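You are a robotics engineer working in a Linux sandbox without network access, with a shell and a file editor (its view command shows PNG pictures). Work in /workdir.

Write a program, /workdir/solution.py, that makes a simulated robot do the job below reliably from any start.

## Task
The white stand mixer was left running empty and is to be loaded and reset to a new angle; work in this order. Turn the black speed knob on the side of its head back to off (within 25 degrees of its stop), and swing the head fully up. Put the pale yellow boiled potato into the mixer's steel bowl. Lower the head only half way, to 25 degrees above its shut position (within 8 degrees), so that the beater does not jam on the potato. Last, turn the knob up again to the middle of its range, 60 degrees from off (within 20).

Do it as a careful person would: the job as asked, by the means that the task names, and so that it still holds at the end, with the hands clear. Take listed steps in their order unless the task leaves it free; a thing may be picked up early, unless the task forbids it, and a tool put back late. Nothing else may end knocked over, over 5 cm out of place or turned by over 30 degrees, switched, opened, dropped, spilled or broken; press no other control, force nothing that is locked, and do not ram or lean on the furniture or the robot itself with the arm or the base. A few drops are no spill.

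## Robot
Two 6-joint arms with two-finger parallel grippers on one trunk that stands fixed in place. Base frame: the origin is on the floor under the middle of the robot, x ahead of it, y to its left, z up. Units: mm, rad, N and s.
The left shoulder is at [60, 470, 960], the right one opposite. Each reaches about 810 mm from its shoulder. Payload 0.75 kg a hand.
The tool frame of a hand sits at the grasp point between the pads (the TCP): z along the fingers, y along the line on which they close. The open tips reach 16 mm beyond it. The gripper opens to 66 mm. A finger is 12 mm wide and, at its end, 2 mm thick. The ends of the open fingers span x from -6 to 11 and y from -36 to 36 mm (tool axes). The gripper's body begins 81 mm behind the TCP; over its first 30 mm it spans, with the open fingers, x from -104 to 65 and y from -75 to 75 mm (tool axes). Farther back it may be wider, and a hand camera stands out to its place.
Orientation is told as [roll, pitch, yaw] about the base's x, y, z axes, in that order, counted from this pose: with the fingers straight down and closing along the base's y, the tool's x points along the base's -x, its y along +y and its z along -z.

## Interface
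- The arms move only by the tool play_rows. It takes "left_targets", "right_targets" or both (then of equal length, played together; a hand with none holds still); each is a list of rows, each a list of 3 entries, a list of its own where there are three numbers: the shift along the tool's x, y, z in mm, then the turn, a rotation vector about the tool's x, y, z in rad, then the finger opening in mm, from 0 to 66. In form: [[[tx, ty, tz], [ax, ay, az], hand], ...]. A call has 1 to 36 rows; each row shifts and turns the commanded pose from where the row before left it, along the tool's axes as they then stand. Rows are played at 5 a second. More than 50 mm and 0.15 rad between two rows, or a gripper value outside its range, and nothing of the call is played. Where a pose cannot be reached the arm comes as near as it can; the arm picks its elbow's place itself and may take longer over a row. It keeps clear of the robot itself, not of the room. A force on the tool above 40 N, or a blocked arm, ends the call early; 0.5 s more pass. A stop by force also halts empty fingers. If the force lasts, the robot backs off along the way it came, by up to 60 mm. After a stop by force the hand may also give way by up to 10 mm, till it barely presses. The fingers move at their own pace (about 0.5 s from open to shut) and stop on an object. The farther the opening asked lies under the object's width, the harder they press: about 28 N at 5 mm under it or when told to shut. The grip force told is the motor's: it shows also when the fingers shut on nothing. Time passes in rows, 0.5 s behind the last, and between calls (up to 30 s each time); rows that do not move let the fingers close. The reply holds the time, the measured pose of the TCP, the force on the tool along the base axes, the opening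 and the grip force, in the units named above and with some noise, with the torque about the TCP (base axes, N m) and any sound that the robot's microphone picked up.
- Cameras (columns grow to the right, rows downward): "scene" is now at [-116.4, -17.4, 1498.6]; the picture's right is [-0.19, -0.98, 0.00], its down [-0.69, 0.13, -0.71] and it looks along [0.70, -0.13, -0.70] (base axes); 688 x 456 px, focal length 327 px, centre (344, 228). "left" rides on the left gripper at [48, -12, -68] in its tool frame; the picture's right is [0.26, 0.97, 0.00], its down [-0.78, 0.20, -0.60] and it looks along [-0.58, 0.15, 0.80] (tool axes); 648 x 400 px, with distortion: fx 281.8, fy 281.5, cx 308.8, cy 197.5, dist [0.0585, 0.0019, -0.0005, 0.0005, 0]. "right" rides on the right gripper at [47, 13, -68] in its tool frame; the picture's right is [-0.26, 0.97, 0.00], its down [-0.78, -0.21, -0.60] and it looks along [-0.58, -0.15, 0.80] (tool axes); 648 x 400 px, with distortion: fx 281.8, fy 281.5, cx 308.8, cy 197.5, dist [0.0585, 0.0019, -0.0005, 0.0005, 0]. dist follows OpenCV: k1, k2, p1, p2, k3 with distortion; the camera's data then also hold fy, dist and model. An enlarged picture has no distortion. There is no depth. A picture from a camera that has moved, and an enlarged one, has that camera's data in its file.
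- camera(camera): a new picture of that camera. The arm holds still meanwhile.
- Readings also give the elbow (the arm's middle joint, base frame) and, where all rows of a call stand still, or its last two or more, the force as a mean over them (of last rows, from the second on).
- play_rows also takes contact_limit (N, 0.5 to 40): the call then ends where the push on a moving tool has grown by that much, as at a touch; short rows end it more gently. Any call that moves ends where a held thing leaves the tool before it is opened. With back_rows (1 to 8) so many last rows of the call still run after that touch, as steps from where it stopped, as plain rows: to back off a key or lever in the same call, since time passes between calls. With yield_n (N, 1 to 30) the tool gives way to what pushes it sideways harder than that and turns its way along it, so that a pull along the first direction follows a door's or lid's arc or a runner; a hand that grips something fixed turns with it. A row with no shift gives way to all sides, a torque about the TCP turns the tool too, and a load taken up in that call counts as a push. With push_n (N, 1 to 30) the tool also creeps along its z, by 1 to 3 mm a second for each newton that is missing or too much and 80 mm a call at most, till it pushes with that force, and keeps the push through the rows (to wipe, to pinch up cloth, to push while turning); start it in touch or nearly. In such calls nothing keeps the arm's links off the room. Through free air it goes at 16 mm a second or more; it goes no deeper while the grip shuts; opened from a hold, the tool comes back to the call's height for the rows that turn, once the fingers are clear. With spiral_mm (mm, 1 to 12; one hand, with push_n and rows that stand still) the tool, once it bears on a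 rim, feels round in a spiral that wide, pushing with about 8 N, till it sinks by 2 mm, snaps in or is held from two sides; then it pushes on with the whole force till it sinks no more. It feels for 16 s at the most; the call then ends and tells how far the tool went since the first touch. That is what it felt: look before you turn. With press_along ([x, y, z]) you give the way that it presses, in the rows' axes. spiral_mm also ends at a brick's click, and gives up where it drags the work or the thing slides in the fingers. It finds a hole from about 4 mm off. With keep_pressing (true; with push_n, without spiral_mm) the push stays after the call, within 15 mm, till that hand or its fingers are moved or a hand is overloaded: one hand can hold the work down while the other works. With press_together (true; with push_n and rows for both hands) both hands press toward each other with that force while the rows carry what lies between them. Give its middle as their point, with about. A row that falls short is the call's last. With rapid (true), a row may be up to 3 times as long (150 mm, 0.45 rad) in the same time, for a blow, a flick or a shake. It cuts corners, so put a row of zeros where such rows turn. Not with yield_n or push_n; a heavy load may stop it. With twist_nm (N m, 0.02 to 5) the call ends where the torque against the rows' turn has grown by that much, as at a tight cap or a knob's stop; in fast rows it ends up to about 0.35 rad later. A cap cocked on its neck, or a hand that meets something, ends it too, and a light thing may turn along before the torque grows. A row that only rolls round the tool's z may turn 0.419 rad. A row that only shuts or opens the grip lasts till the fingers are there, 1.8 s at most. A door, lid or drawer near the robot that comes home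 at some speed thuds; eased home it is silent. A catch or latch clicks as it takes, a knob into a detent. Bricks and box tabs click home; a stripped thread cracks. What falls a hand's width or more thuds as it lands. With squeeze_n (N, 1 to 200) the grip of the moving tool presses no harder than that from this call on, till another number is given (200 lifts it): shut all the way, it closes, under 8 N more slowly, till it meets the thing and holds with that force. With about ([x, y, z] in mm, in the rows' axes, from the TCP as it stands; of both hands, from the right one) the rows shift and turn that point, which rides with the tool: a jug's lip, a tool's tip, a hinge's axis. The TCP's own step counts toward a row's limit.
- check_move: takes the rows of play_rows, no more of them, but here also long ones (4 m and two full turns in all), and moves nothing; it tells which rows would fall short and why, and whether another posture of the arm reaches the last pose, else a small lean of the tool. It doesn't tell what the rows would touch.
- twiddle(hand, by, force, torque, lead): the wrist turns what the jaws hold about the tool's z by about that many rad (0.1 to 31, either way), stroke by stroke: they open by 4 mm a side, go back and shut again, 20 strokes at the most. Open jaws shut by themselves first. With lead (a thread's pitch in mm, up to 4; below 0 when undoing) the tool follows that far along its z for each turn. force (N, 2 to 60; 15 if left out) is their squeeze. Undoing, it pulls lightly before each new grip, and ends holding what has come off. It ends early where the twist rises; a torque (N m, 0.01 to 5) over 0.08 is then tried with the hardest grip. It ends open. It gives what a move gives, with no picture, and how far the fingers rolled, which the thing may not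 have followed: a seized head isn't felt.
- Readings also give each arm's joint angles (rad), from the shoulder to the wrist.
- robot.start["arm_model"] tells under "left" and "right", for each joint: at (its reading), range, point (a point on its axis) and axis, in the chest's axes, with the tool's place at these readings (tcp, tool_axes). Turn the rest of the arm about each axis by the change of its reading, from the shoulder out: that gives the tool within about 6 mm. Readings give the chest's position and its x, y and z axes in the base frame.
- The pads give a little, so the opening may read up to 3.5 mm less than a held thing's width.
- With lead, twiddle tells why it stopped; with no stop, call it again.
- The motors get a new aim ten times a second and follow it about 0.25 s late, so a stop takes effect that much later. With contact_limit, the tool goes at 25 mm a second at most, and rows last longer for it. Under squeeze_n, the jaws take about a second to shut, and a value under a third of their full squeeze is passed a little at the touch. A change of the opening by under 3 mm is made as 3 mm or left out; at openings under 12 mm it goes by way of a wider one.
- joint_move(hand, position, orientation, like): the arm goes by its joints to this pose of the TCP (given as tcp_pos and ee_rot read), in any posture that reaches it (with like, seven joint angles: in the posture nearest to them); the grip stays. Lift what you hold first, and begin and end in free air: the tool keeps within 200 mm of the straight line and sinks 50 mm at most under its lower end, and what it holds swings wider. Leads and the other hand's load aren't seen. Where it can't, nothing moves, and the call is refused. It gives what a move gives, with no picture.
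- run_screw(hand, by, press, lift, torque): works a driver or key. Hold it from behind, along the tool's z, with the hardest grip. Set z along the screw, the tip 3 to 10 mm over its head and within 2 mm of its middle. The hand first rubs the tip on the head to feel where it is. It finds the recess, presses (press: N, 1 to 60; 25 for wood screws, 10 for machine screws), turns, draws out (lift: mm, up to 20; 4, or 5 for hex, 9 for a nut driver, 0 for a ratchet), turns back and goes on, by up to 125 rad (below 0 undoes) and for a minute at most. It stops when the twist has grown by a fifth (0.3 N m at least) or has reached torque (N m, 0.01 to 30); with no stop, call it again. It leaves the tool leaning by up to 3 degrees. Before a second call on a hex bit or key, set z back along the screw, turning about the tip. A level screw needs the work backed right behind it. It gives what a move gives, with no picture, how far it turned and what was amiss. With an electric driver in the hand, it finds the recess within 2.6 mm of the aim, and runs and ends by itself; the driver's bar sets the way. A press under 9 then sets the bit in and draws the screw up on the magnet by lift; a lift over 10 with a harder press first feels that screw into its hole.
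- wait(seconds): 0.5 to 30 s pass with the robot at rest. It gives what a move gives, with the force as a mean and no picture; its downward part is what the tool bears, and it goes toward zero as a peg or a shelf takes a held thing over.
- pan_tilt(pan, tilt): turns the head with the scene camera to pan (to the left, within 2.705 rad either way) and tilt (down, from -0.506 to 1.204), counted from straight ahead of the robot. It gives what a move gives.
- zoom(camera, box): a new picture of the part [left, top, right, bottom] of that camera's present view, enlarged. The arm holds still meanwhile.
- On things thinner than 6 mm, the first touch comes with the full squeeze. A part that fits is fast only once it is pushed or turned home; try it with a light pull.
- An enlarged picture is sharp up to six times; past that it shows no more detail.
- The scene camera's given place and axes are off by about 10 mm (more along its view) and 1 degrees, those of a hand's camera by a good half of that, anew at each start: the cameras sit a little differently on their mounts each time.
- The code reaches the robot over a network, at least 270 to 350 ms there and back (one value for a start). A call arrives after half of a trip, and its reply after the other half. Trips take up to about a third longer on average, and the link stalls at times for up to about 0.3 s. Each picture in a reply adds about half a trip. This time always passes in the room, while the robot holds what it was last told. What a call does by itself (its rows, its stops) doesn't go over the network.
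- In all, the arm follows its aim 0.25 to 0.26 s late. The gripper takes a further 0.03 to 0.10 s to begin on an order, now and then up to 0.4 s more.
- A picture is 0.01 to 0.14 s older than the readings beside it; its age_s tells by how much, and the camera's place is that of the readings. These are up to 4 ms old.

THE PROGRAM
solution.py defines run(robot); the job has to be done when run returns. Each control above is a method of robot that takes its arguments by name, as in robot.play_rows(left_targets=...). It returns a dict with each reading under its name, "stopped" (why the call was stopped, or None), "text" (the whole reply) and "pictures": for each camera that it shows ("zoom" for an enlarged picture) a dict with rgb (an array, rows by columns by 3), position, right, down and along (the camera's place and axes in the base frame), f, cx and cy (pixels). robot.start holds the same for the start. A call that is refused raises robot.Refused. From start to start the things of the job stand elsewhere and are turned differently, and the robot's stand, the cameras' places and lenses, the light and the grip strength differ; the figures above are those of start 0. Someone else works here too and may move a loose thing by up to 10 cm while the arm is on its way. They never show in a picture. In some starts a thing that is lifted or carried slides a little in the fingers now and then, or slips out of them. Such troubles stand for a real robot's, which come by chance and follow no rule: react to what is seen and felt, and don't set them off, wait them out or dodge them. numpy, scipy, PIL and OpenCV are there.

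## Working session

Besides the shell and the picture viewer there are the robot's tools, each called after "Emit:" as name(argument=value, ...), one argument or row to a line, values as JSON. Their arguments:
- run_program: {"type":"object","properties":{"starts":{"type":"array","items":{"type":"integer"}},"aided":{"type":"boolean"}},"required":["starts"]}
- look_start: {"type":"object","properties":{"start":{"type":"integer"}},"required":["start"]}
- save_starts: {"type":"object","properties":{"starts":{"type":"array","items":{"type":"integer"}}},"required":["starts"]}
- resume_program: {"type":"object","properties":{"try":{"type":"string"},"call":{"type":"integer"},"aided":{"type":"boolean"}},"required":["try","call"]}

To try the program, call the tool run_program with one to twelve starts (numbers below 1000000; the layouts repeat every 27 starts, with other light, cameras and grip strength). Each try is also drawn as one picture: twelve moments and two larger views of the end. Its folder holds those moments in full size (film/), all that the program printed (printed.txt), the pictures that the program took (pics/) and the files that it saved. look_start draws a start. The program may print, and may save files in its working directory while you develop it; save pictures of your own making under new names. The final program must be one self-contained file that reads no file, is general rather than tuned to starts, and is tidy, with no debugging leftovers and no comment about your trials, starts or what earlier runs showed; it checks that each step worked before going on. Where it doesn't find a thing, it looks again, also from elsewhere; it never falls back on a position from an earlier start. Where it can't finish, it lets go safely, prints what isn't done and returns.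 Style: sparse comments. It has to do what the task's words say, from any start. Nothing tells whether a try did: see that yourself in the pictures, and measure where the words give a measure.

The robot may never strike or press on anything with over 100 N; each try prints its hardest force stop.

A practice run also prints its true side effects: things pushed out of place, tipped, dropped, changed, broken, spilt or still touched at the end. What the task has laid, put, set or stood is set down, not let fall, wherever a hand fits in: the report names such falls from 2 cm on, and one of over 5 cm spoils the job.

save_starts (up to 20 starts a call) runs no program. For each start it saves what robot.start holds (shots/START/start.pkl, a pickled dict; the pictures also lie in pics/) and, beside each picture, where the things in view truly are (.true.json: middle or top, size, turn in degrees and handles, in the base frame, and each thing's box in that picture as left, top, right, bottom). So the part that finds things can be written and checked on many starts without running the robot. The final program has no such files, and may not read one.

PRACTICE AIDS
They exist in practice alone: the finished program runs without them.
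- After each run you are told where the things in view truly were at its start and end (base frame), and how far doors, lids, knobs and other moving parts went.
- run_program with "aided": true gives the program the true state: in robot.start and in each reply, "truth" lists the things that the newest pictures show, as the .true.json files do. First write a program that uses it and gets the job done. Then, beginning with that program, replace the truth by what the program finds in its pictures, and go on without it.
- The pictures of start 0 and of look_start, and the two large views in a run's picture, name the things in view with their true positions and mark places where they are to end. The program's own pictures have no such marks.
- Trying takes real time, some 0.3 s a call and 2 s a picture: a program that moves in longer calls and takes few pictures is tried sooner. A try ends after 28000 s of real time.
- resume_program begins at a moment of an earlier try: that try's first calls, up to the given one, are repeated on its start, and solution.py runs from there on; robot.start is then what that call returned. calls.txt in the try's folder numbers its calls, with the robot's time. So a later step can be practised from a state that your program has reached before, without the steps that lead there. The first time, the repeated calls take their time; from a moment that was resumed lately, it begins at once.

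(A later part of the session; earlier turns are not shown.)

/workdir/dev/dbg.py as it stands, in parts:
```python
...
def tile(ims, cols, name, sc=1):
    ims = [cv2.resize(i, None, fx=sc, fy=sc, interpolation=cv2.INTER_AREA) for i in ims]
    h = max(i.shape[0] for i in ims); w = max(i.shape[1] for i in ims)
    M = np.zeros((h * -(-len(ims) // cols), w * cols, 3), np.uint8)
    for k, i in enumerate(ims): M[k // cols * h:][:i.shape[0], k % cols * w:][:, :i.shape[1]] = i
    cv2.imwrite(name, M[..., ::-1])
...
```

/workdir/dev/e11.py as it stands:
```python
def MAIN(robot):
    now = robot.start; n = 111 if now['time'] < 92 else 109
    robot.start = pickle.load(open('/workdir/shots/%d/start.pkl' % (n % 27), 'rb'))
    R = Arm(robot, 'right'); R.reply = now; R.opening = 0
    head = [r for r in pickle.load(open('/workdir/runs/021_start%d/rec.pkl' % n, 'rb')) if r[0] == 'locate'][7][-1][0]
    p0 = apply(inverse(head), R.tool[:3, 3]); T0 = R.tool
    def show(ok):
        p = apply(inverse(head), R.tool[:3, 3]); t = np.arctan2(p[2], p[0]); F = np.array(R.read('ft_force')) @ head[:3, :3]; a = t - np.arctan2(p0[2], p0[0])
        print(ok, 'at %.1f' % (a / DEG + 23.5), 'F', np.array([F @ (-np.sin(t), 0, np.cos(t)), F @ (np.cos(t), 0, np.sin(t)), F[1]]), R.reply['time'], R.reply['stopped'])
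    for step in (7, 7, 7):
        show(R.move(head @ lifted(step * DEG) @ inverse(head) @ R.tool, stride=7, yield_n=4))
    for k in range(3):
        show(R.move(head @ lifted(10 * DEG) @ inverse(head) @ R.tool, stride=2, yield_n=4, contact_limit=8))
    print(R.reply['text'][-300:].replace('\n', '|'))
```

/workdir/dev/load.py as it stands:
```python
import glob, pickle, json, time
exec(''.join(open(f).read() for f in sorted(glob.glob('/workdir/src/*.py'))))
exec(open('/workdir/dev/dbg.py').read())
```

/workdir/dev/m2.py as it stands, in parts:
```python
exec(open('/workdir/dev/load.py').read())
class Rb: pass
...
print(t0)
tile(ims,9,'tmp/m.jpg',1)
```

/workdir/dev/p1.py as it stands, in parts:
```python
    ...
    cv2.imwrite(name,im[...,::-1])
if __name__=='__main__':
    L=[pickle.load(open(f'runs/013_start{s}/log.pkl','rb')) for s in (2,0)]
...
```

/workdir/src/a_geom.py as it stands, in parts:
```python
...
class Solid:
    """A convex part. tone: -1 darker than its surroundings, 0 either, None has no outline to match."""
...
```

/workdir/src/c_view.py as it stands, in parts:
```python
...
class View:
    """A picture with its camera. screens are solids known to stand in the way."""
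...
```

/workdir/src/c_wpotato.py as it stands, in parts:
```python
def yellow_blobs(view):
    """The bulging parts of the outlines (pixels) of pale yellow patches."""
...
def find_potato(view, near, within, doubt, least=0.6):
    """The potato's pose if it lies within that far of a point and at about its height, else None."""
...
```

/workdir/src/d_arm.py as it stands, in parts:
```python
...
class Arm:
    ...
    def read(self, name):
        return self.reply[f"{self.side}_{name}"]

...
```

Emit:
run_program(
  starts=[114,115,116,117,119,120,121,122,123,124,126,129],
)

```text
start 114: the program ran to its end; ended at 295 s after 147 calls; force stops 0; side effects: none; picture: runs/024_start114/film.png
truly, at the start (base frame, mm): stand mixer speed dial middle [539.0, -232.0, 1048.0], turned to 60.0 degrees (shut 0.0, open 120.0); stand mixer head middle [538.0, -128.0, 1046.0], turned to -0.0 degrees (shut 0.0, open 50.0); boiled potato middle [682.0, 145.0, 781.0], turned 128.0 degrees; mixer bowl middle [468.0, -84.0, 876.0], turned -135.0 degrees
truly, at the end (base frame, mm): stand mixer speed dial middle [558.0, -251.0, 1063.0], turned to 60.0 degrees (shut 0.0, open 120.0); stand mixer head middle [560.0, -151.0, 1091.0], turned to 23.9 degrees (shut 0.0, open 50.0); boiled potato middle [489.0, -78.0, 828.0], turned 63.0 degrees; mixer bowl middle [466.0, -85.0, 876.0], turned -135.0 degrees; stand mixer beater middle [463.0, -55.0, 983.0], turned to 14874.8 degrees (shut 0.0, open 180.0); stand mixer middle [529.0, -121.0, 872.0], turned -135.0 degrees
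truly, parts that move: stand mixer speed dial turns from 0 (shut) to 120 (open) degrees: 60 at the start, -0 to 61.8 on the way, 60 at the end; stand mixer head turns from 0 (shut) to 50 (open) degrees: -0 at the start, -0 to 50 on the way, 23.9 at the end; stand mixer beater turns from 0 (shut) to 180 (open) degrees: 5901 at the start, 5901 to 14874.8 on the way, 14874.8 at the end
Done.

start 115: the program ran to its end; ended at 193 s after 93 calls; force stops 0; side effects: none; picture: runs/024_start115/film.png
truly, at the start (base frame, mm): stand mixer speed dial middle [539.0, -232.0, 1048.0], turned to 60.0 degrees (shut 0.0, open 120.0); stand mixer head middle [538.0, -128.0, 1046.0], turned to -0.0 degrees (shut 0.0, open 50.0); boiled potato middle [686.0, 219.0, 781.0], turned -106.0 degrees; mixer bowl middle [468.0, -84.0, 876.0], turned -135.0 degrees
truly, at the end (base frame, mm): stand mixer speed dial middle [582.0, -274.0, 1066.0], turned to 0.0 degrees (shut 0.0, open 120.0); stand mixer head middle [593.0, -186.0, 1122.0], turned to 50.0 degrees (shut 0.0, open 50.0); boiled potato middle [686.0, 219.0, 781.0], turned -106.0 degrees; mixer bowl middle [454.0, -91.0, 876.0], turned -130.0 degrees; stand mixer beater middle [465.0, -74.0, 1084.0], turned to 10347.5 degrees (shut 0.0, open 180.0); stand mixer middle [520.0, -123.0, 872.0], turned -131.0 degrees
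truly, parts that move: stand mixer speed dial turns from 0 (shut) to 120 (open) degrees: 60 at the start, -0 to 60.1 on the way, 0 at the end; stand mixer head turns from 0 (shut) to 50 (open) degrees: -0 at the start, -0 to 50 on the way, 50 at the end; stand mixer beater turns from 0 (shut) to 180 (open) degrees: 5775 at the start, 5775 to 10347.5 on the way, 10347.5 at the end
Trying to put the potato into the bowl: the potato is not where it was
Trying to put the potato into the bowl: the potato is not where it was
Trying to put the potato into the bowl: the potato is not where it was
Trying to put the potato into the bowl: the potato is not where it was
Trying to put the potato into the bowl: the potato is not where it was
Trying to put the potato into the bowl: the potato is not where it was
Not done: put the potato into the bowl, lower the head half way, turn the knob to its middle, see that the hea

start 116: the program ran to its end; ended at 337 s after 167 calls; force stops 0; side effects: none; picture: runs/024_start116/film.png
truly, at the start (base frame, mm): stand mixer speed dial middle [539.0, -232.0, 1048.0], turned to 60.0 degrees (shut 0.0, open 120.0); stand mixer head middle [538.0, -128.0, 1046.0], turned to -0.0 degrees (shut 0.0, open 50.0); boiled potato middle [654.0, 217.0, 781.0], turned -76.0 degrees; mixer bowl middle [468.0, -84.0, 876.0], turned -135.0 degrees
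truly, at the end (base frame, mm): stand mixer speed dial middle [558.0, -251.0, 1063.0], turned to 60.0 degrees (shut 0.0, open 120.0); stand mixer head middle [561.0, -150.0, 1091.0], turned to 23.6 degrees (shut 0.0, open 50.0); boiled potato middle [500.0, -56.0, 829.0], turned -144.0 degrees; mixer bowl middle [468.0, -84.0, 876.0], turned -135.0 degrees; stand mixer beater middle [464.0, -54.0, 982.0], turned to 15509.9 degrees (shut 0.0, open 180.0); stand mixer middle [530.0, -120.0, 872.0], turned -135.0 degrees
truly, parts that move: stand mixer speed dial turns from 0 (shut) to 120 (open) degrees: 60 at the start, -0 to 61.9 on the way, 60 at the end; stand mixer head turns from 0 (shut) to 50 (open) degrees: -0 at the start, -0 to 47.6 on the way, 23.6 at the end; stand mixer beater turns from 0 (shut) to 180 (open) degrees: 6048.6 at the start, 6048.6 to 15509.9 on the way, 15509.9 at the end
Trying to put the potato into the bowl: the potato is not where it was
Done.

start 117: the program ran to its end; ended at 299 s after 148 calls; force stops 0; side effects: none; picture: runs/024_start117/film.png
truly, at the start (base frame, mm): stand mixer speed dial middle [539.0, -232.0, 1048.0], turned to 60.0 degrees (shut 0.0, open 120.0); stand mixer head middle [538.0, -128.0, 1046.0], turned to -0.0 degrees (shut 0.0, open 50.0); boiled potato middle [684.0, 209.0, 781.0], turned 170.0 degrees; mixer bowl middle [468.0, -84.0, 876.0], turned -135.0 degrees
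truly, at the end (base frame, mm): stand mixer speed dial middle [558.0, -251.0, 1063.0], turned to 60.3 degrees (shut 0.0, open 120.0); stand mixer head middle [560.0, -150.0, 1091.0], turned to 23.5 degrees (shut 0.0, open 50.0); boiled potato middle [500.0, -61.0, 831.0], turned 10.0 degrees; mixer bowl middle [468.0, -84.0, 876.0], turned -135.0 degrees; stand mixer beater middle [464.0, -54.0, 982.0], turned to 16064.0 degrees (shut 0.0, open 180.0); stand mixer middle [530.0, -120.0, 872.0], turned -135.0 degrees
truly, parts that move: stand mixer speed dial turns from 0 (shut) to 120 (open) degrees: 60 at the start, -0 to 60.6 on the way, 60.3 at the end; stand mixer head turns from 0 (shut) to 50 (open) degrees: -0 at the start, -0 to 50 on the way, 23.5 at the end; stand mixer beater turns from 0 (shut) to 180 (open) degrees: 6037.8 at the start, 6037.8 to 16064 on the way, 16064 at the end
Done.

start 119: the program ran to its end; ended at 329 s after 167 calls; force stops 0; side effects: none; picture: runs/024_start119/film.png
truly, at the start (base frame, mm): stand mixer speed dial middle [539.0, -232.0, 1048.0], turned to 60.0 degrees (shut 0.0, open 120.0); stand mixer head middle [538.0, -128.0, 1046.0], turned to -0.0 degrees (shut 0.0, open 50.0); boiled potato middle [626.0, 182.0, 781.0], turned -24.0 degrees; mixer bowl middle [468.0, -84.0, 876.0], turned -135.0 degrees
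truly, at the end (base frame, mm): stand mixer speed dial middle [558.0, -251.0, 1064.0], turned to 60.1 degrees (shut 0.0, open 120.0); stand mixer head middle [561.0, -151.0, 1092.0], turned to 24.2 degrees (shut 0.0, open 50.0); boiled potato middle [506.0, -55.0, 832.0], turned -96.0 degrees; mixer bowl middle [468.0, -84.0, 876.0], turned -135.0 degrees; stand mixer beater middle [465.0, -54.0, 984.0], turned to 14912.9 degrees (shut 0.0, open 180.0); stand mixer middle [530.0, -120.0, 872.0], turned -135.0 degrees
truly, parts that move: stand mixer speed dial turns from 0 (shut) to 120 (open) degrees: 60 at the start, -0 to 61.5 on the way, 60.1 at the end; stand mixer head turns from 0 (shut) to 50 (open) degrees: -0 at the start, -0 to 48.5 on the way, 24.2 at the end; stand mixer beater turns from 0 (shut) to 180 (open) degrees: 6019.8 at the start, 6019.8 to 14912.9 on the way, 14912.9 at the end
Trying to put the potato into the bowl: the potato is not where it was
Done.

start 120: the program ran to its end; ended at 292 s after 146 calls; force stops 0; side effects: none; picture: runs/024_start120/film.png
truly, at the start (base frame, mm): stand mixer speed dial middle [539.0, -232.0, 1048.0], turned to 60.0 degrees (shut 0.0, open 120.0); stand mixer head middle [538.0, -128.0, 1046.0], turned to -0.0 degrees (shut 0.0, open 50.0); boiled potato middle [657.0, 183.0, 781.0], turned -155.0 degrees; mixer bowl middle [468.0, -84.0, 876.0], turned -135.0 degrees
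truly, at the end (base frame, mm): stand mixer speed dial middle [559.0, -251.0, 1064.0], turned to 60.1 degrees (shut 0.0, open 120.0); stand mixer head middle [562.0, -151.0, 1092.0], turned to 24.6 degrees (shut 0.0, open 50.0); boiled potato middle [505.0, -83.0, 828.0], turned -68.0 degrees; mixer bowl middle [468.0, -84.0, 876.0], turned -135.0 degrees; stand mixer beater middle [464.0, -54.0, 986.0], turned to 15082.1 degrees (shut 0.0, open 180.0); stand mixer middle [530.0, -120.0, 872.0], turned -135.0 degrees
truly, parts that move: stand mixer speed dial turns from 0 (shut) to 120 (open) degrees: 60 at the start, 0 to 61.4 on the way, 60.1 at the end; stand mixer head turns from 0 (shut) to 50 (open) degrees: -0 at the start, -0 to 50 on the way, 24.6 at the end; stand mixer beater turns from 0 (shut) to 180 (open) degrees: 5976.6 at the start, 5976.6 to 15082.1 on the way, 15082.1 at the end
Done.

start 121: the program ran to its end; ended at 291 s after 145 calls; force stops 0; side effects: none; picture: runs/024_start121/film.png
truly, at the start (base frame, mm): stand mixer speed dial middle [539.0, -232.0, 1048.0], turned to 60.0 degrees (shut 0.0, open 120.0); stand mixer head middle [538.0, -128.0, 1046.0], turned to -0.0 degrees (shut 0.0, open 50.0); boiled potato middle [646.0, 221.0, 781.0], turned 53.0 degrees; mixer bowl middle [468.0, -84.0, 876.0], turned -135.0 degrees
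truly, at the end (base frame, mm): stand mixer speed dial middle [558.0, -250.0, 1063.0], turned to 60.3 degrees (shut 0.0, open 120.0); stand mixer head middle [560.0, -150.0, 1091.0], turned to 23.4 degrees (shut 0.0, open 50.0); boiled potato middle [508.0, -77.0, 828.0], turned 104.0 degrees; mixer bowl middle [468.0, -83.0, 876.0], turned -136.0 degrees; stand mixer beater middle [465.0, -54.0, 981.0], turned to 14905.7 degrees (shut 0.0, open 180.0); stand mixer middle [530.0, -120.0, 872.0], turned -135.0 degrees
truly, parts that move: stand mixer speed dial turns from 0 (shut) to 120 (open) degrees: 60 at the start, -0 to 60.6 on the way, 60.3 at the end; stand mixer head turns from 0 (shut) to 50 (open) degrees: -0 at the start, -0 to 50 on the way, 23.4 at the end; stand mixer beater turns from 0 (shut) to 180 (open) degrees: 5861.4 at the start, 5861.4 to 14905.7 on the way, 14905.7 at the end
Done.

start 122: the program ran to its end; ended at 322 s after 163 calls; force stops 0; side effects: none; picture: runs/024_start122/film.png
truly, at the start (base frame, mm): stand mixer speed dial middle [539.0, -161.0, 1048.0], turned to 60.0 degrees (shut 0.0, open 120.0); stand mixer head middle [538.0, -57.0, 1046.0], turned to -0.0 degrees (shut 0.0, open 50.0); boiled potato middle [689.0, 279.0, 781.0], turned -46.0 degrees; mixer bowl middle [468.0, -13.0, 876.0], turned -135.0 degrees
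truly, at the end (base frame, mm): stand mixer speed dial middle [557.0, -179.0, 1063.0], turned to 60.1 degrees (shut 0.0, open 120.0); stand mixer head middle [560.0, -79.0, 1090.0], turned to 23.1 degrees (shut 0.0, open 50.0); boiled potato middle [498.0, 13.0, 829.0], turned -166.0 degrees; mixer bowl middle [468.0, -13.0, 876.0], turned -135.0 degrees; stand mixer beater middle [465.0, 16.0, 980.0], turned to 15190.1 degrees (shut 0.0, open 180.0); stand mixer middle [530.0, -50.0, 872.0], turned -135.0 degrees
truly, parts that move: stand mixer speed dial turns from 0 (shut) to 120 (open) degrees: 60 at the start, -0 to 61.5 on the way, 60.1 at the end; stand mixer head turns from 0 (shut) to 50 (open) degrees: -0 at the start, -0 to 50 on the way, 23.1 at the end; stand mixer beater turns from 0 (shut) to 180 (open) degrees: 6066.6 at the start, 6066.6 to 15190.1 on the way, 15190.1 at the end
Done.

start 123: the program ran to its end; ended at 356 s after 178 calls; force stops 2, the hardest at 40 N; side effects: none; picture: runs/024_start123/film.png
truly, at the start (base frame, mm): stand mixer speed dial middle [539.0, -161.0, 1048.0], turned to 60.0 degrees (shut 0.0, open 120.0); stand mixer head middle [538.0, -57.0, 1046.0], turned to -0.0 degrees (shut 0.0, open 50.0); boiled potato middle [633.0, 279.0, 781.0], turned 42.0 degrees; mixer bowl middle [468.0, -13.0, 876.0], turned -135.0 degrees
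truly, at the end (base frame, mm): stand mixer speed dial middle [560.0, -182.0, 1064.0], turned to 60.0 degrees (shut 0.0, open 120.0); stand mixer head middle [564.0, -82.0, 1095.0], turned to 26.0 degrees (shut 0.0, open 50.0); boiled potato middle [499.0, -12.0, 829.0], turned -58.0 degrees; mixer bowl middle [468.0, -13.0, 876.0], turned -134.0 degrees; stand mixer beater middle [464.0, 17.0, 991.0], turned to 15341.3 degrees (shut 0.0, open 180.0); stand mixer middle [530.0, -50.0, 872.0], turned -135.0 degrees
truly, parts that move: stand mixer speed dial turns from 0 (shut) to 120 (open) degrees: 60 at the start, -0 to 61.8 on the way, 60 at the end; stand mixer head turns from 0 (shut) to 50 (open) degrees: -0 at the start, -0 to 50 on the way, 26 at the end; stand mixer beater turns from 0 (shut) to 180 (open) degrees: 5980.2 at the start, 5980.2 to 15341.3 on the way, 15341.3 at the end
  !! right t 99.5 stopped in row 8 (right hand): the force on the tool passed its limit at 40 N (the readings 
  !! right t 138.9 stopped in row 3 (right hand): the force on the tool passed its limit at 40 N (the readings
Done.

start 124: the program ran to its end; ended at 279 s after 142 calls; force stops 0; side effects: none; picture: runs/024_start124/film.png
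truly, at the start (base frame, mm): stand mixer speed dial middle [504.0, -196.0, 1048.0], turned to 60.0 degrees (shut 0.0, open 120.0); stand mixer head middle [503.0, -92.0, 1046.0], turned to -0.0 degrees (shut 0.0, open 50.0); boiled potato middle [619.0, 236.0, 781.0], turned -23.0 degrees; mixer bowl middle [433.0, -48.0, 876.0], turned -135.0 degrees
truly, at the end (base frame, mm): stand mixer speed dial middle [523.0, -217.0, 1064.0], turned to 60.3 degrees (shut 0.0, open 120.0); stand mixer head middle [522.0, -117.0, 1093.0], turned to 25.0 degrees (shut 0.0, open 50.0); boiled potato middle [458.0, -16.0, 832.0], turned -95.0 degrees; mixer bowl middle [425.0, -52.0, 876.0], turned -133.0 degrees; stand mixer beater middle [421.0, -22.0, 987.0], turned to 15107.3 degrees (shut 0.0, open 180.0); stand mixer middle [489.0, -86.0, 872.0], turned -133.0 degrees
truly, parts that move: stand mixer speed dial turns from 0 (shut) to 120 (open) degrees: 60 at the start, -0 to 60.8 on the way, 60.3 at the end; stand mixer head turns from 0 (shut) to 50 (open) degrees: -0 at the start, -0 to 50 on the way, 25 at the end; stand mixer beater turns from 0 (shut) to 180 (open) degrees: 6084.6 at the start, 6084.6 to 15107.3 on the way, 15107.3 at the end
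Done.

start 126: the program ran to its end; ended at 295 s after 144 calls; force stops 0; side effects: none; picture: runs/024_start126/film.png
truly, at the start (base frame, mm): stand mixer speed dial middle [539.0, -232.0, 1048.0], turned to 60.0 degrees (shut 0.0, open 120.0); stand mixer head middle [538.0, -128.0, 1046.0], turned to -0.0 degrees (shut 0.0, open 50.0); boiled potato middle [698.0, 183.0, 781.0], turned 151.0 degrees; mixer bowl middle [468.0, -84.0, 876.0], turned -135.0 degrees
truly, at the end (base frame, mm): stand mixer speed dial middle [559.0, -252.0, 1064.0], turned to 59.8 degrees (shut 0.0, open 120.0); stand mixer head middle [562.0, -152.0, 1093.0], turned to 24.7 degrees (shut 0.0, open 50.0); boiled potato middle [497.0, -54.0, 831.0], turned 54.0 degrees; mixer bowl middle [468.0, -84.0, 876.0], turned -135.0 degrees; stand mixer beater middle [464.0, -54.0, 986.0], turned to 15607.7 degrees (shut 0.0, open 180.0); stand mixer middle [530.0, -120.0, 872.0], turned -135.0 degrees
truly, parts that move: stand mixer speed dial turns from 0 (shut) to 120 (open) degrees: 60 at the start, -0 to 63.1 on the way, 59.8 at the end; stand mixer head turns from 0 (shut) to 50 (open) degrees: -0 at the start, -0 to 50 on the way, 24.7 at the end; stand mixer beater turns from 0 (shut) to 180 (open) degrees: 5897.4 at the start, 5897.4 to 15607.7 on the way, 15607.7 at the end
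Done.

start 129: the program ran to its end; ended at 285 s after 145 calls; force stops 0; side effects: none; picture: runs/024_start129/film.png
truly, at the start (base frame, mm): stand mixer speed dial middle [504.0, -196.0, 1048.0], turned to 60.0 degrees (shut 0.0, open 120.0); stand mixer head middle [503.0, -92.0, 1046.0], turned to -0.0 degrees (shut 0.0, open 50.0); boiled potato middle [593.0, 243.0, 781.0], turned 75.0 degrees; mixer bowl middle [433.0, -48.0, 876.0], turned -135.0 degrees
truly, at the end (base frame, mm): stand mixer speed dial middle [523.0, -216.0, 1064.0], turned to 60.3 degrees (shut 0.0, open 120.0); stand mixer head middle [526.0, -116.0, 1092.0], turned to 24.5 degrees (shut 0.0, open 50.0); boiled potato middle [465.0, -28.0, 829.0], turned -63.0 degrees; mixer bowl middle [433.0, -48.0, 876.0], turned -135.0 degrees; stand mixer beater middle [429.0, -19.0, 985.0], turned to 14779.7 degrees (shut 0.0, open 180.0); stand mixer middle [495.0, -85.0, 872.0], turned -135.0 degrees
truly, parts that move: stand mixer speed dial turns from 0 (shut) to 120 (open) degrees: 60 at the start, -0 to 60.7 on the way, 60.3 at the end; stand mixer head turns from 0 (shut) to 50 (open) degrees: -0 at the start, -0 to 50 on the way, 24.5 at the end; stand mixer beater turns from 0 (shut) to 180 (open) degrees: 5854.2 at the start, 5854.2 to 14779.7 on the way, 14779.7 at the end
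Done.
```

```bash
cd /workdir && cut -c1-200 runs/024_start115/full.txt | sed -n '8,30p'; for n in 115 124 114 116 119 123; do echo $n; grep -E "swing r|head sup" runs/024_start$n/full.txt | cut -c1-260; done; grep -h "potato_in_bowl\|put_in_bowl" runs/024_*/full.txt | cut -c1-60
```

```text
 fin [0.  8.5]
== set_knob t 33.2 peak F 17  gaps 66.1 66.1
 #3 locate sup 0.80 [-22.1  15.6   7.6] [-0.5 -5.9 -3.3]
 #4 locate sup 0.68 [ 3.3 -3.3  5.3] [-0.3 -0.3 -0.3]
 grip right 10.8 28.2 t 48.3
== swing t 74.4 peak F 29  gaps 66.1 10.1
 swing right 1.0/6.0/-23,-0,4 8.9/5.1/-19,3,-8 15.7/5.3/-18,2,-16 22.2/5.8/-18,3,-18 29.2/5.8/-16,1,-22 35.8/6.2/-15,-1,-23 43.9/5.1/-10,-4,-22 46.3/5.8/-15,-9,-1 45.8/8.1/-18,-4,0 45.9/10.1/-21,-7,3 
 #5 head sup 0.83 angle 50.2 [ 3.4  0.3 -2.2  0.   0.   3.3]
 #6 potato (array([700.8, 234.2, 756.1]), array([114. , 266. ,  -2.2]), 96)
 #7 potato (array([683.4, 225.2, 763.6]), array([-17.4,  -9. ,   7.5]), 66)
== choose_grasp t 93.3 peak F 19 (np.float64(143.54992679139988), 50, 0) gaps 66.1 66.1
 #8 potato None
Trying to put the potato into the bowl: the potato is not where it was
 #9 potato (array([699.5, 233.4, 757. ]), array([112.7, 265.2,  -1.3]), -84)
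 #10 potato (array([683.3, 224.7, 762.7]), array([-16.3,  -8.8,   5.7]), 63)
== choose_grasp t 111.4 peak F 17 (np.float64(143.5034652821573), 50, 0) gaps 66.1 66.1
 #11 potato None
Trying to put the potato into the bowl: the potato is not where it was
 #12 potato (array([698.5, 231.6, 758. ]), array([111.7, 263.4,  -0.3]), 76)
 #13 potato (array([684.3, 224.4, 762.6]), array([-14.2,  -7.3,   4.6]), 67)
== choose_grasp t 128.4 peak F 16 (np.float64(143.51209369351687), 50, 0) gaps 66.1 66.1
 #14 potato None
Trying to put the potato into the bowl: the potato is not where it was
115
 swing right 1.0/6.0/-23,-0,4 8.9/5.1/-19,3,-8 15.7/5.3/-18,2,-16 22.2/5.8/-18,3,-18 29.2/5.8/-16,1,-22 35.8/6.2/-15,-1,-23 43.9/5.1/-10,-4,-22 46.3/5.8/-15,-9,-1 45.8/8.1/-18,-4,0 45.9/10.1/-21,-7,3 46.5/11.6/-24,-12,9 46.0/10.9/-11,3,-23
 #5 head sup 0.83 angle 50.2 [ 3.4  0.3 -2.2  0.   0.   3.3]
124
 swing right 1.6/5.4/-21,2,-1 9.3/4.7/-16,-0,-12 15.9/5.1/-18,-1,-15 22.2/5.8/-17,2,-25 28.7/6.3/-16,-1,-20 35.1/6.9/-15,-2,-24 42.2/6.8/-15,-2,-23 47.9/5.0/-7,-4,-25 48.5/5.5/-12,-7,-15 48.1/7.0/-18,-15,-1 48.1/5.8/-8,2,-25
 #5 head sup 0.85 angle 49.3 [ 2.7  0.3 -0.2  0.   0.   1.7]
 swing right 44.2/-1.9/6,4,-5 37.0/-1.7/7,5,-2 30.7/-1.4/7,3,-1 27.3/-0.8/6,3,-1 25.3/0.0/7,3,-5 25.2/0.1/6,2,-4
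 #24 head sup 0.71 angle 25.0 [-0.9  0.3 -0.6  0.   0.  -0.2]
 #28 head sup 0.68 angle 24.4 [-0.8 -0.1 -0.5  0.   0.  -0.2]
114
 swing right 1.2/5.8/-23,-0,10 9.4/4.6/-18,1,1 16.7/4.3/-16,1,-7 23.9/4.1/-15,3,-14 30.7/4.3/-15,0,-15 37.8/4.2/-12,-0,-19 44.9/3.2/-7,-0,-24 45.3/5.4/-17,-11,2 45.5/7.5/-20,-6,5 46.6/8.7/-14,3,-10 47.2/9.8/-16,-1,-7 47.4/11.0/-23,-15,4 46.3/10.9/-9,10,-32
 #5 head sup 0.85 angle 50.1 [0.9 0.5 0.  0.  0.  1.3]
 swing right 44.7/-1.6/7,3,-14 38.2/-2.1/9,-3,3 31.7/-2.3/9,-5,4 27.9/-1.8/9,-4,3 25.7/-1.0/8,-3,-2 25.5/-0.3/1,-5,-1
 #25 head sup 0.72 angle 24.8 [-0.4  1.  -0.4  0.   0.  -0.8]
 #29 head sup 0.71 angle 24.0 [-1.3 -0.3 -0.7  0.   0.  -0.2]
116
 #5 head sup 0.71 angle 25.8 [ 1.5  2.4  0.3  0.   0.  -0.4]
 swing right 30.8/2.0/-12,-3,8 38.0/1.7/-13,-8,10 44.7/1.0/-12,-12,13 47.9/0.4/-4,-4,10 49.2/0.3/-9,-17,23 49.2/0.1/4,8,-9
 #8 head sup 0.81 angle 48.2 [-0.3 -1.  -0.3  0.   0.  -0. ]
 swing right 42.2/-1.1/5,1,-20 35.1/-0.9/7,4,-7 29.9/-0.7/7,4,-9 27.0/-0.3/6,5,-9 25.3/0.3/7,4,-10 25.1/0.5/8,4,-10
 #30 head sup 0.73 angle 25.6 [-0.   0.9  0.1  0.   0.  -0. ]
 #34 head sup 0.70 angle 24.8 [-2.1 -1.1 -1.4  0.   0.  -0. ]
119
 #5 head sup 0.73 angle 25.2 [ 0.3  1.7 -0.1  0.   0.   0.2]
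 swing right 30.5/1.7/-16,-8,14 37.8/1.4/-14,-11,15 44.6/0.7/-13,-17,16 47.8/0.2/-4,-10,14 48.7/0.4/-10,-20,24 48.8/0.1/3,3,-4
 #8 head sup 0.84 angle 47.9 [ 0.9 -0.9  0.6  0.   0.   0.9]
 swing right 42.2/-1.3/5,4,-18 34.5/-0.6/8,8,-8 29.2/0.0/7,8,-6 26.6/0.5/9,9,-7 25.0/1.0/7,9,-6 24.8/1.2/6,9,-5
 #30 head sup 0.73 angle 25.3 [-0.4  1.  -0.4  0.   0.  -0.8]
 #34 head sup 0.69 angle 24.5 [-2.  -0.8 -1.2  0.   0.  -0.2]
123
 #5 head sup 0.69 angle 23.3 [-2.8  0.2 -2.   0.   0.  -0.3]
 swing right 28.1/2.2/-13,-9,18 35.7/1.7/-13,-8,14 43.5/0.8/-0,-4,8
 #8 head sup 0.81 angle 42.3 [4.  1.7 1.8 0.  0.  0.7]
 swing right 44.8/1.3/-10,-16,32 47.9/0.9/-8,-16,28 49.3/0.6/-8,-11,23 49.5/1.5/3,6,-6
 #11 head sup 0.81 angle 48.8 [-1.6 -1.4 -0.1  0.   0.   0.4]
 swing right 44.2/-2.4/7,2,-23 35.8/-1.0/6,1,1 29.2/0.2/6,3,-0 26.1/1.2/6,-1,11 24.1/2.1/5,1,12 24.0/2.2/5,1,11
 #30 head sup 0.73 angle 25.7 [ 0.2  0.9 -0.   0.   0.  -0.8]
 #34 head sup 0.72 angle 25.0 [-1.6 -0.7 -1.1  0.   0.  -0.3]
== put_in_bowl t 220.7 peak F 24 True gaps 65.6 57.5
== potato_in_bowl t 222.0 peak F 8 True gaps 65.6 66.0
== put_in_bowl t 263.9 peak F 20 True gaps 66.1 55.2
== potato_in_bowl t 264.9 peak F 5 True gaps 66.1 66.1
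== put_in_bowl t 223.6 peak F 23 True gaps 66.0 55.9
== potato_in_bowl t 224.8 peak F 6 True gaps 66.0 66.0
== put_in_bowl t 258.3 peak F 25 True gaps 66.0 55.8
== potato_in_bowl t 259.4 peak F 7 True gaps 66.0 66.0
== put_in_bowl t 218.6 peak F 22 True gaps 66.0 55.5
== potato_in_bowl t 220.2 peak F 1 True gaps 66.0 66.0
== put_in_bowl t 216.0 peak F 22 True gaps 65.5 55.3
== potato_in_bowl t 218.1 peak F 2 True gaps 65.5 65.9
== put_in_bowl t 251.1 peak F 29 True gaps 65.8 55.8
== potato_in_bowl t 252.3 peak F 8 True gaps 65.8 65.8
== put_in_bowl t 282.7 peak F 36 True gaps 65.9 56.2
== potato_in_bowl t 284.0 peak F 7 True gaps 65.9 65.9
== put_in_bowl t 208.8 peak F 24 True gaps 65.7 55.4
== potato_in_bowl t 209.8 peak F 6 True gaps 65.7 66.0
== put_in_bowl t 217.9 peak F 22 True gaps 65.9 55.5
== potato_in_bowl t 219.2 peak F 5 False gaps 65.9 65.5
== put_in_bowl t 210.5 peak F 24 True gaps 65.9 55.4
== potato_in_bowl t 212.5 peak F 2 False gaps 65.9 65.9
```

View /workdir/runs/024_start115/log.jpg

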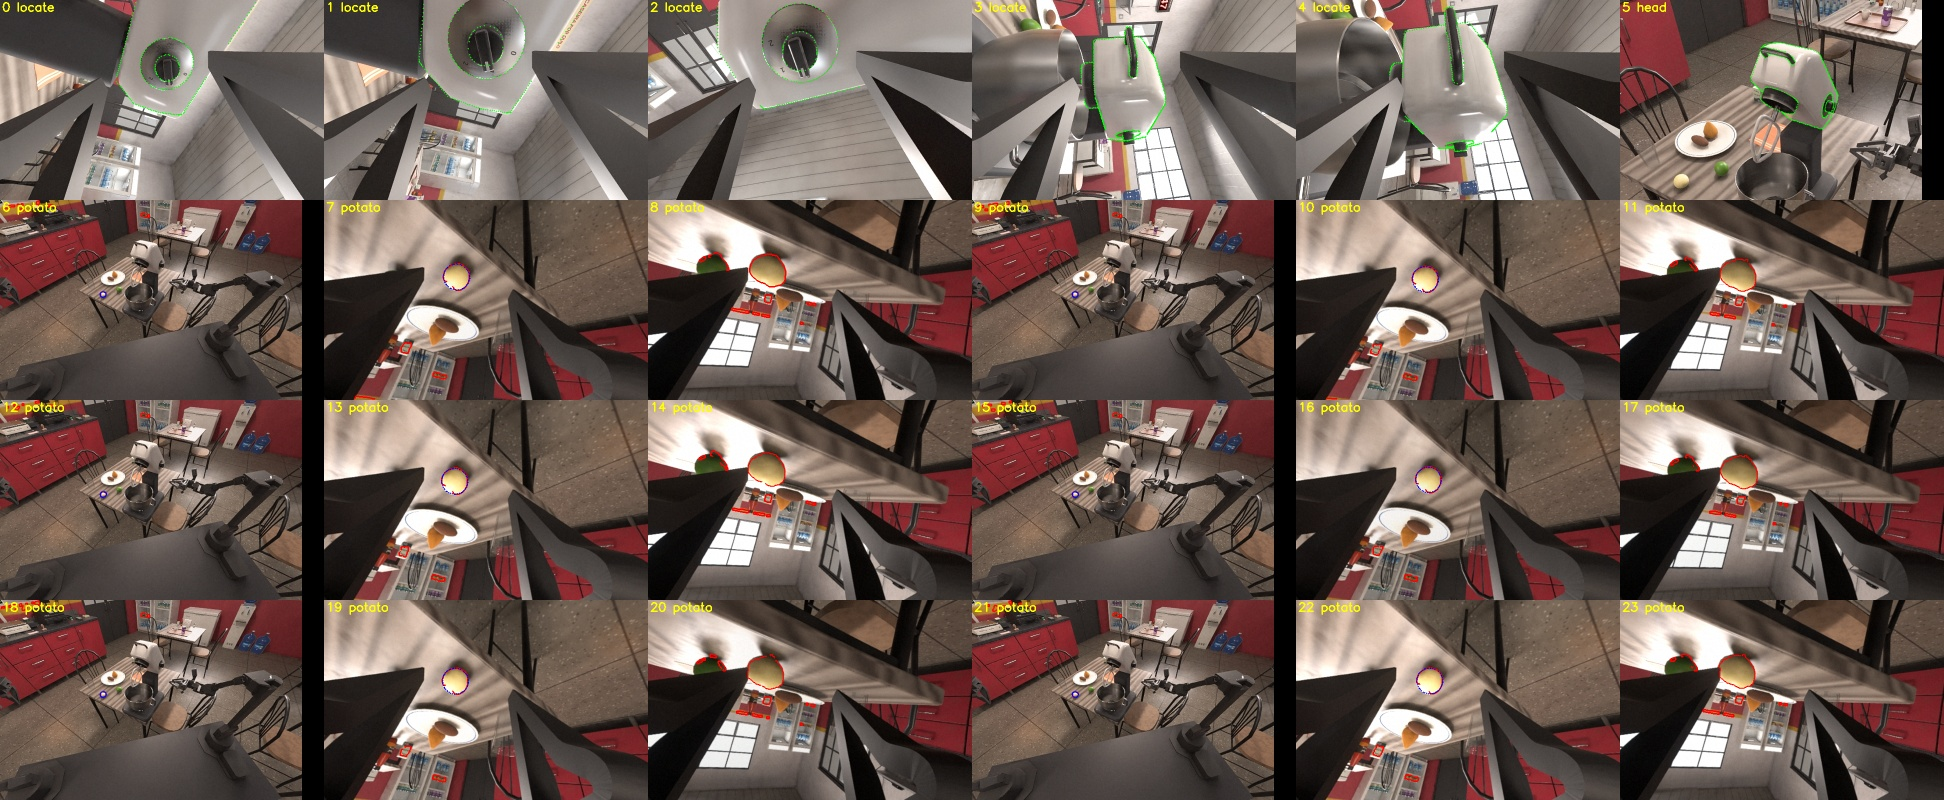

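```bash
cd /workdir && cat > dev/p2.py <<'E'
exec(open('/workdir/dev/load.py').read())
import sys
def unslim(sl):
    v=View.__new__(View); v.__dict__.update(sl[0]); v.image=cv2.GaussianBlur(np.sqrt(v.rgb.astype(np.float32)/255),(0,0),0.9)
    v.screens=[Solid('s',None,p) for p in sl[1]]; return v
if __name__=='__main__' and len(sys.argv)>1:
  ims=[]
  for d in sorted(glob.glob('runs/%s_*'%sys.argv[1])):
    R=[r for r in pickle.load(open(d+'/rec.pkl','rb')) if r[0]=='potato']; s=''
    for _,sl,near,within,doubt,least,r in R[:8]:
        v=unslim(sl)
        if within in (25,60,80):
            r2=find_potato(v,near,150,doubt,least); s+=' %d:%s%s'%(within,'-' if r2 is None else int(np.linalg.norm(r2[:3,3]-near)),'' if r is not None else '!')
            if '115' in d and r2 is not None: print(r2[:3,3],near)
    print(d,s)
    for _,sl,near,within,doubt,least,r in R:
        if within==70 and not sl[1]:
            v=unslim(sl); im=v.rgb.copy()
            for rim in yellow_blobs(v):
                for u in rim.astype(int): cv2.circle(im,tuple(u.tolist()),1,(255,0,0),-1)
            cv2.putText(im,'%s %s'%(d[-3:],r is not None),(4,42),0,1.5,(255,255,0),3); ims.append(cv2.resize(im,(400,400)))
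  tile(ims,6,'tmp/m.jpg',0.8)
E
python3 dev/p2.py 024
```

```text
runs/024_start114  60:14 25:9 25:3 80:42 25:7 25:7 25:1
[683.43 225.19 763.59] [700.82 234.22 756.14]
[688.91 182.63 779.06] [683.43 225.19 763.59]
[683.25 224.68 762.67] [699.54 233.44 756.98]
[690.29 180.81 778.94] [683.25 224.68 762.67]
[684.31 224.37 762.57] [698.54 231.63 757.96]
runs/024_start115  60:20 25:45! 60:19 25:47! 60:16
runs/024_start116  60:38 25:80! 60:41 25:6 25:2 80:23
runs/024_start117  60:24 25:11 25:2 80:10 25:4 25:2
runs/024_start119  60:24 25:72! 60:25 25:1 25:1 80:28
runs/024_start120  60:5 25:19 25:1 80:7 25:1 25:1
runs/024_start121  60:26 25:6 25:2 80:8 25:0 25:2
runs/024_start122  60:27 25:6 25:2 80:9 25:8 25:2
runs/024_start123  60:39 25:2 25:1 80:22 25:3 25:3
runs/024_start124  60:23 25:8 25:1 80:11 25:4 25:2
runs/024_start126  60:38 25:10 25:5 80:19 25:3 25:4
runs/024_start129  60:31 25:9 25:4 80:10 25:0 25:1
```

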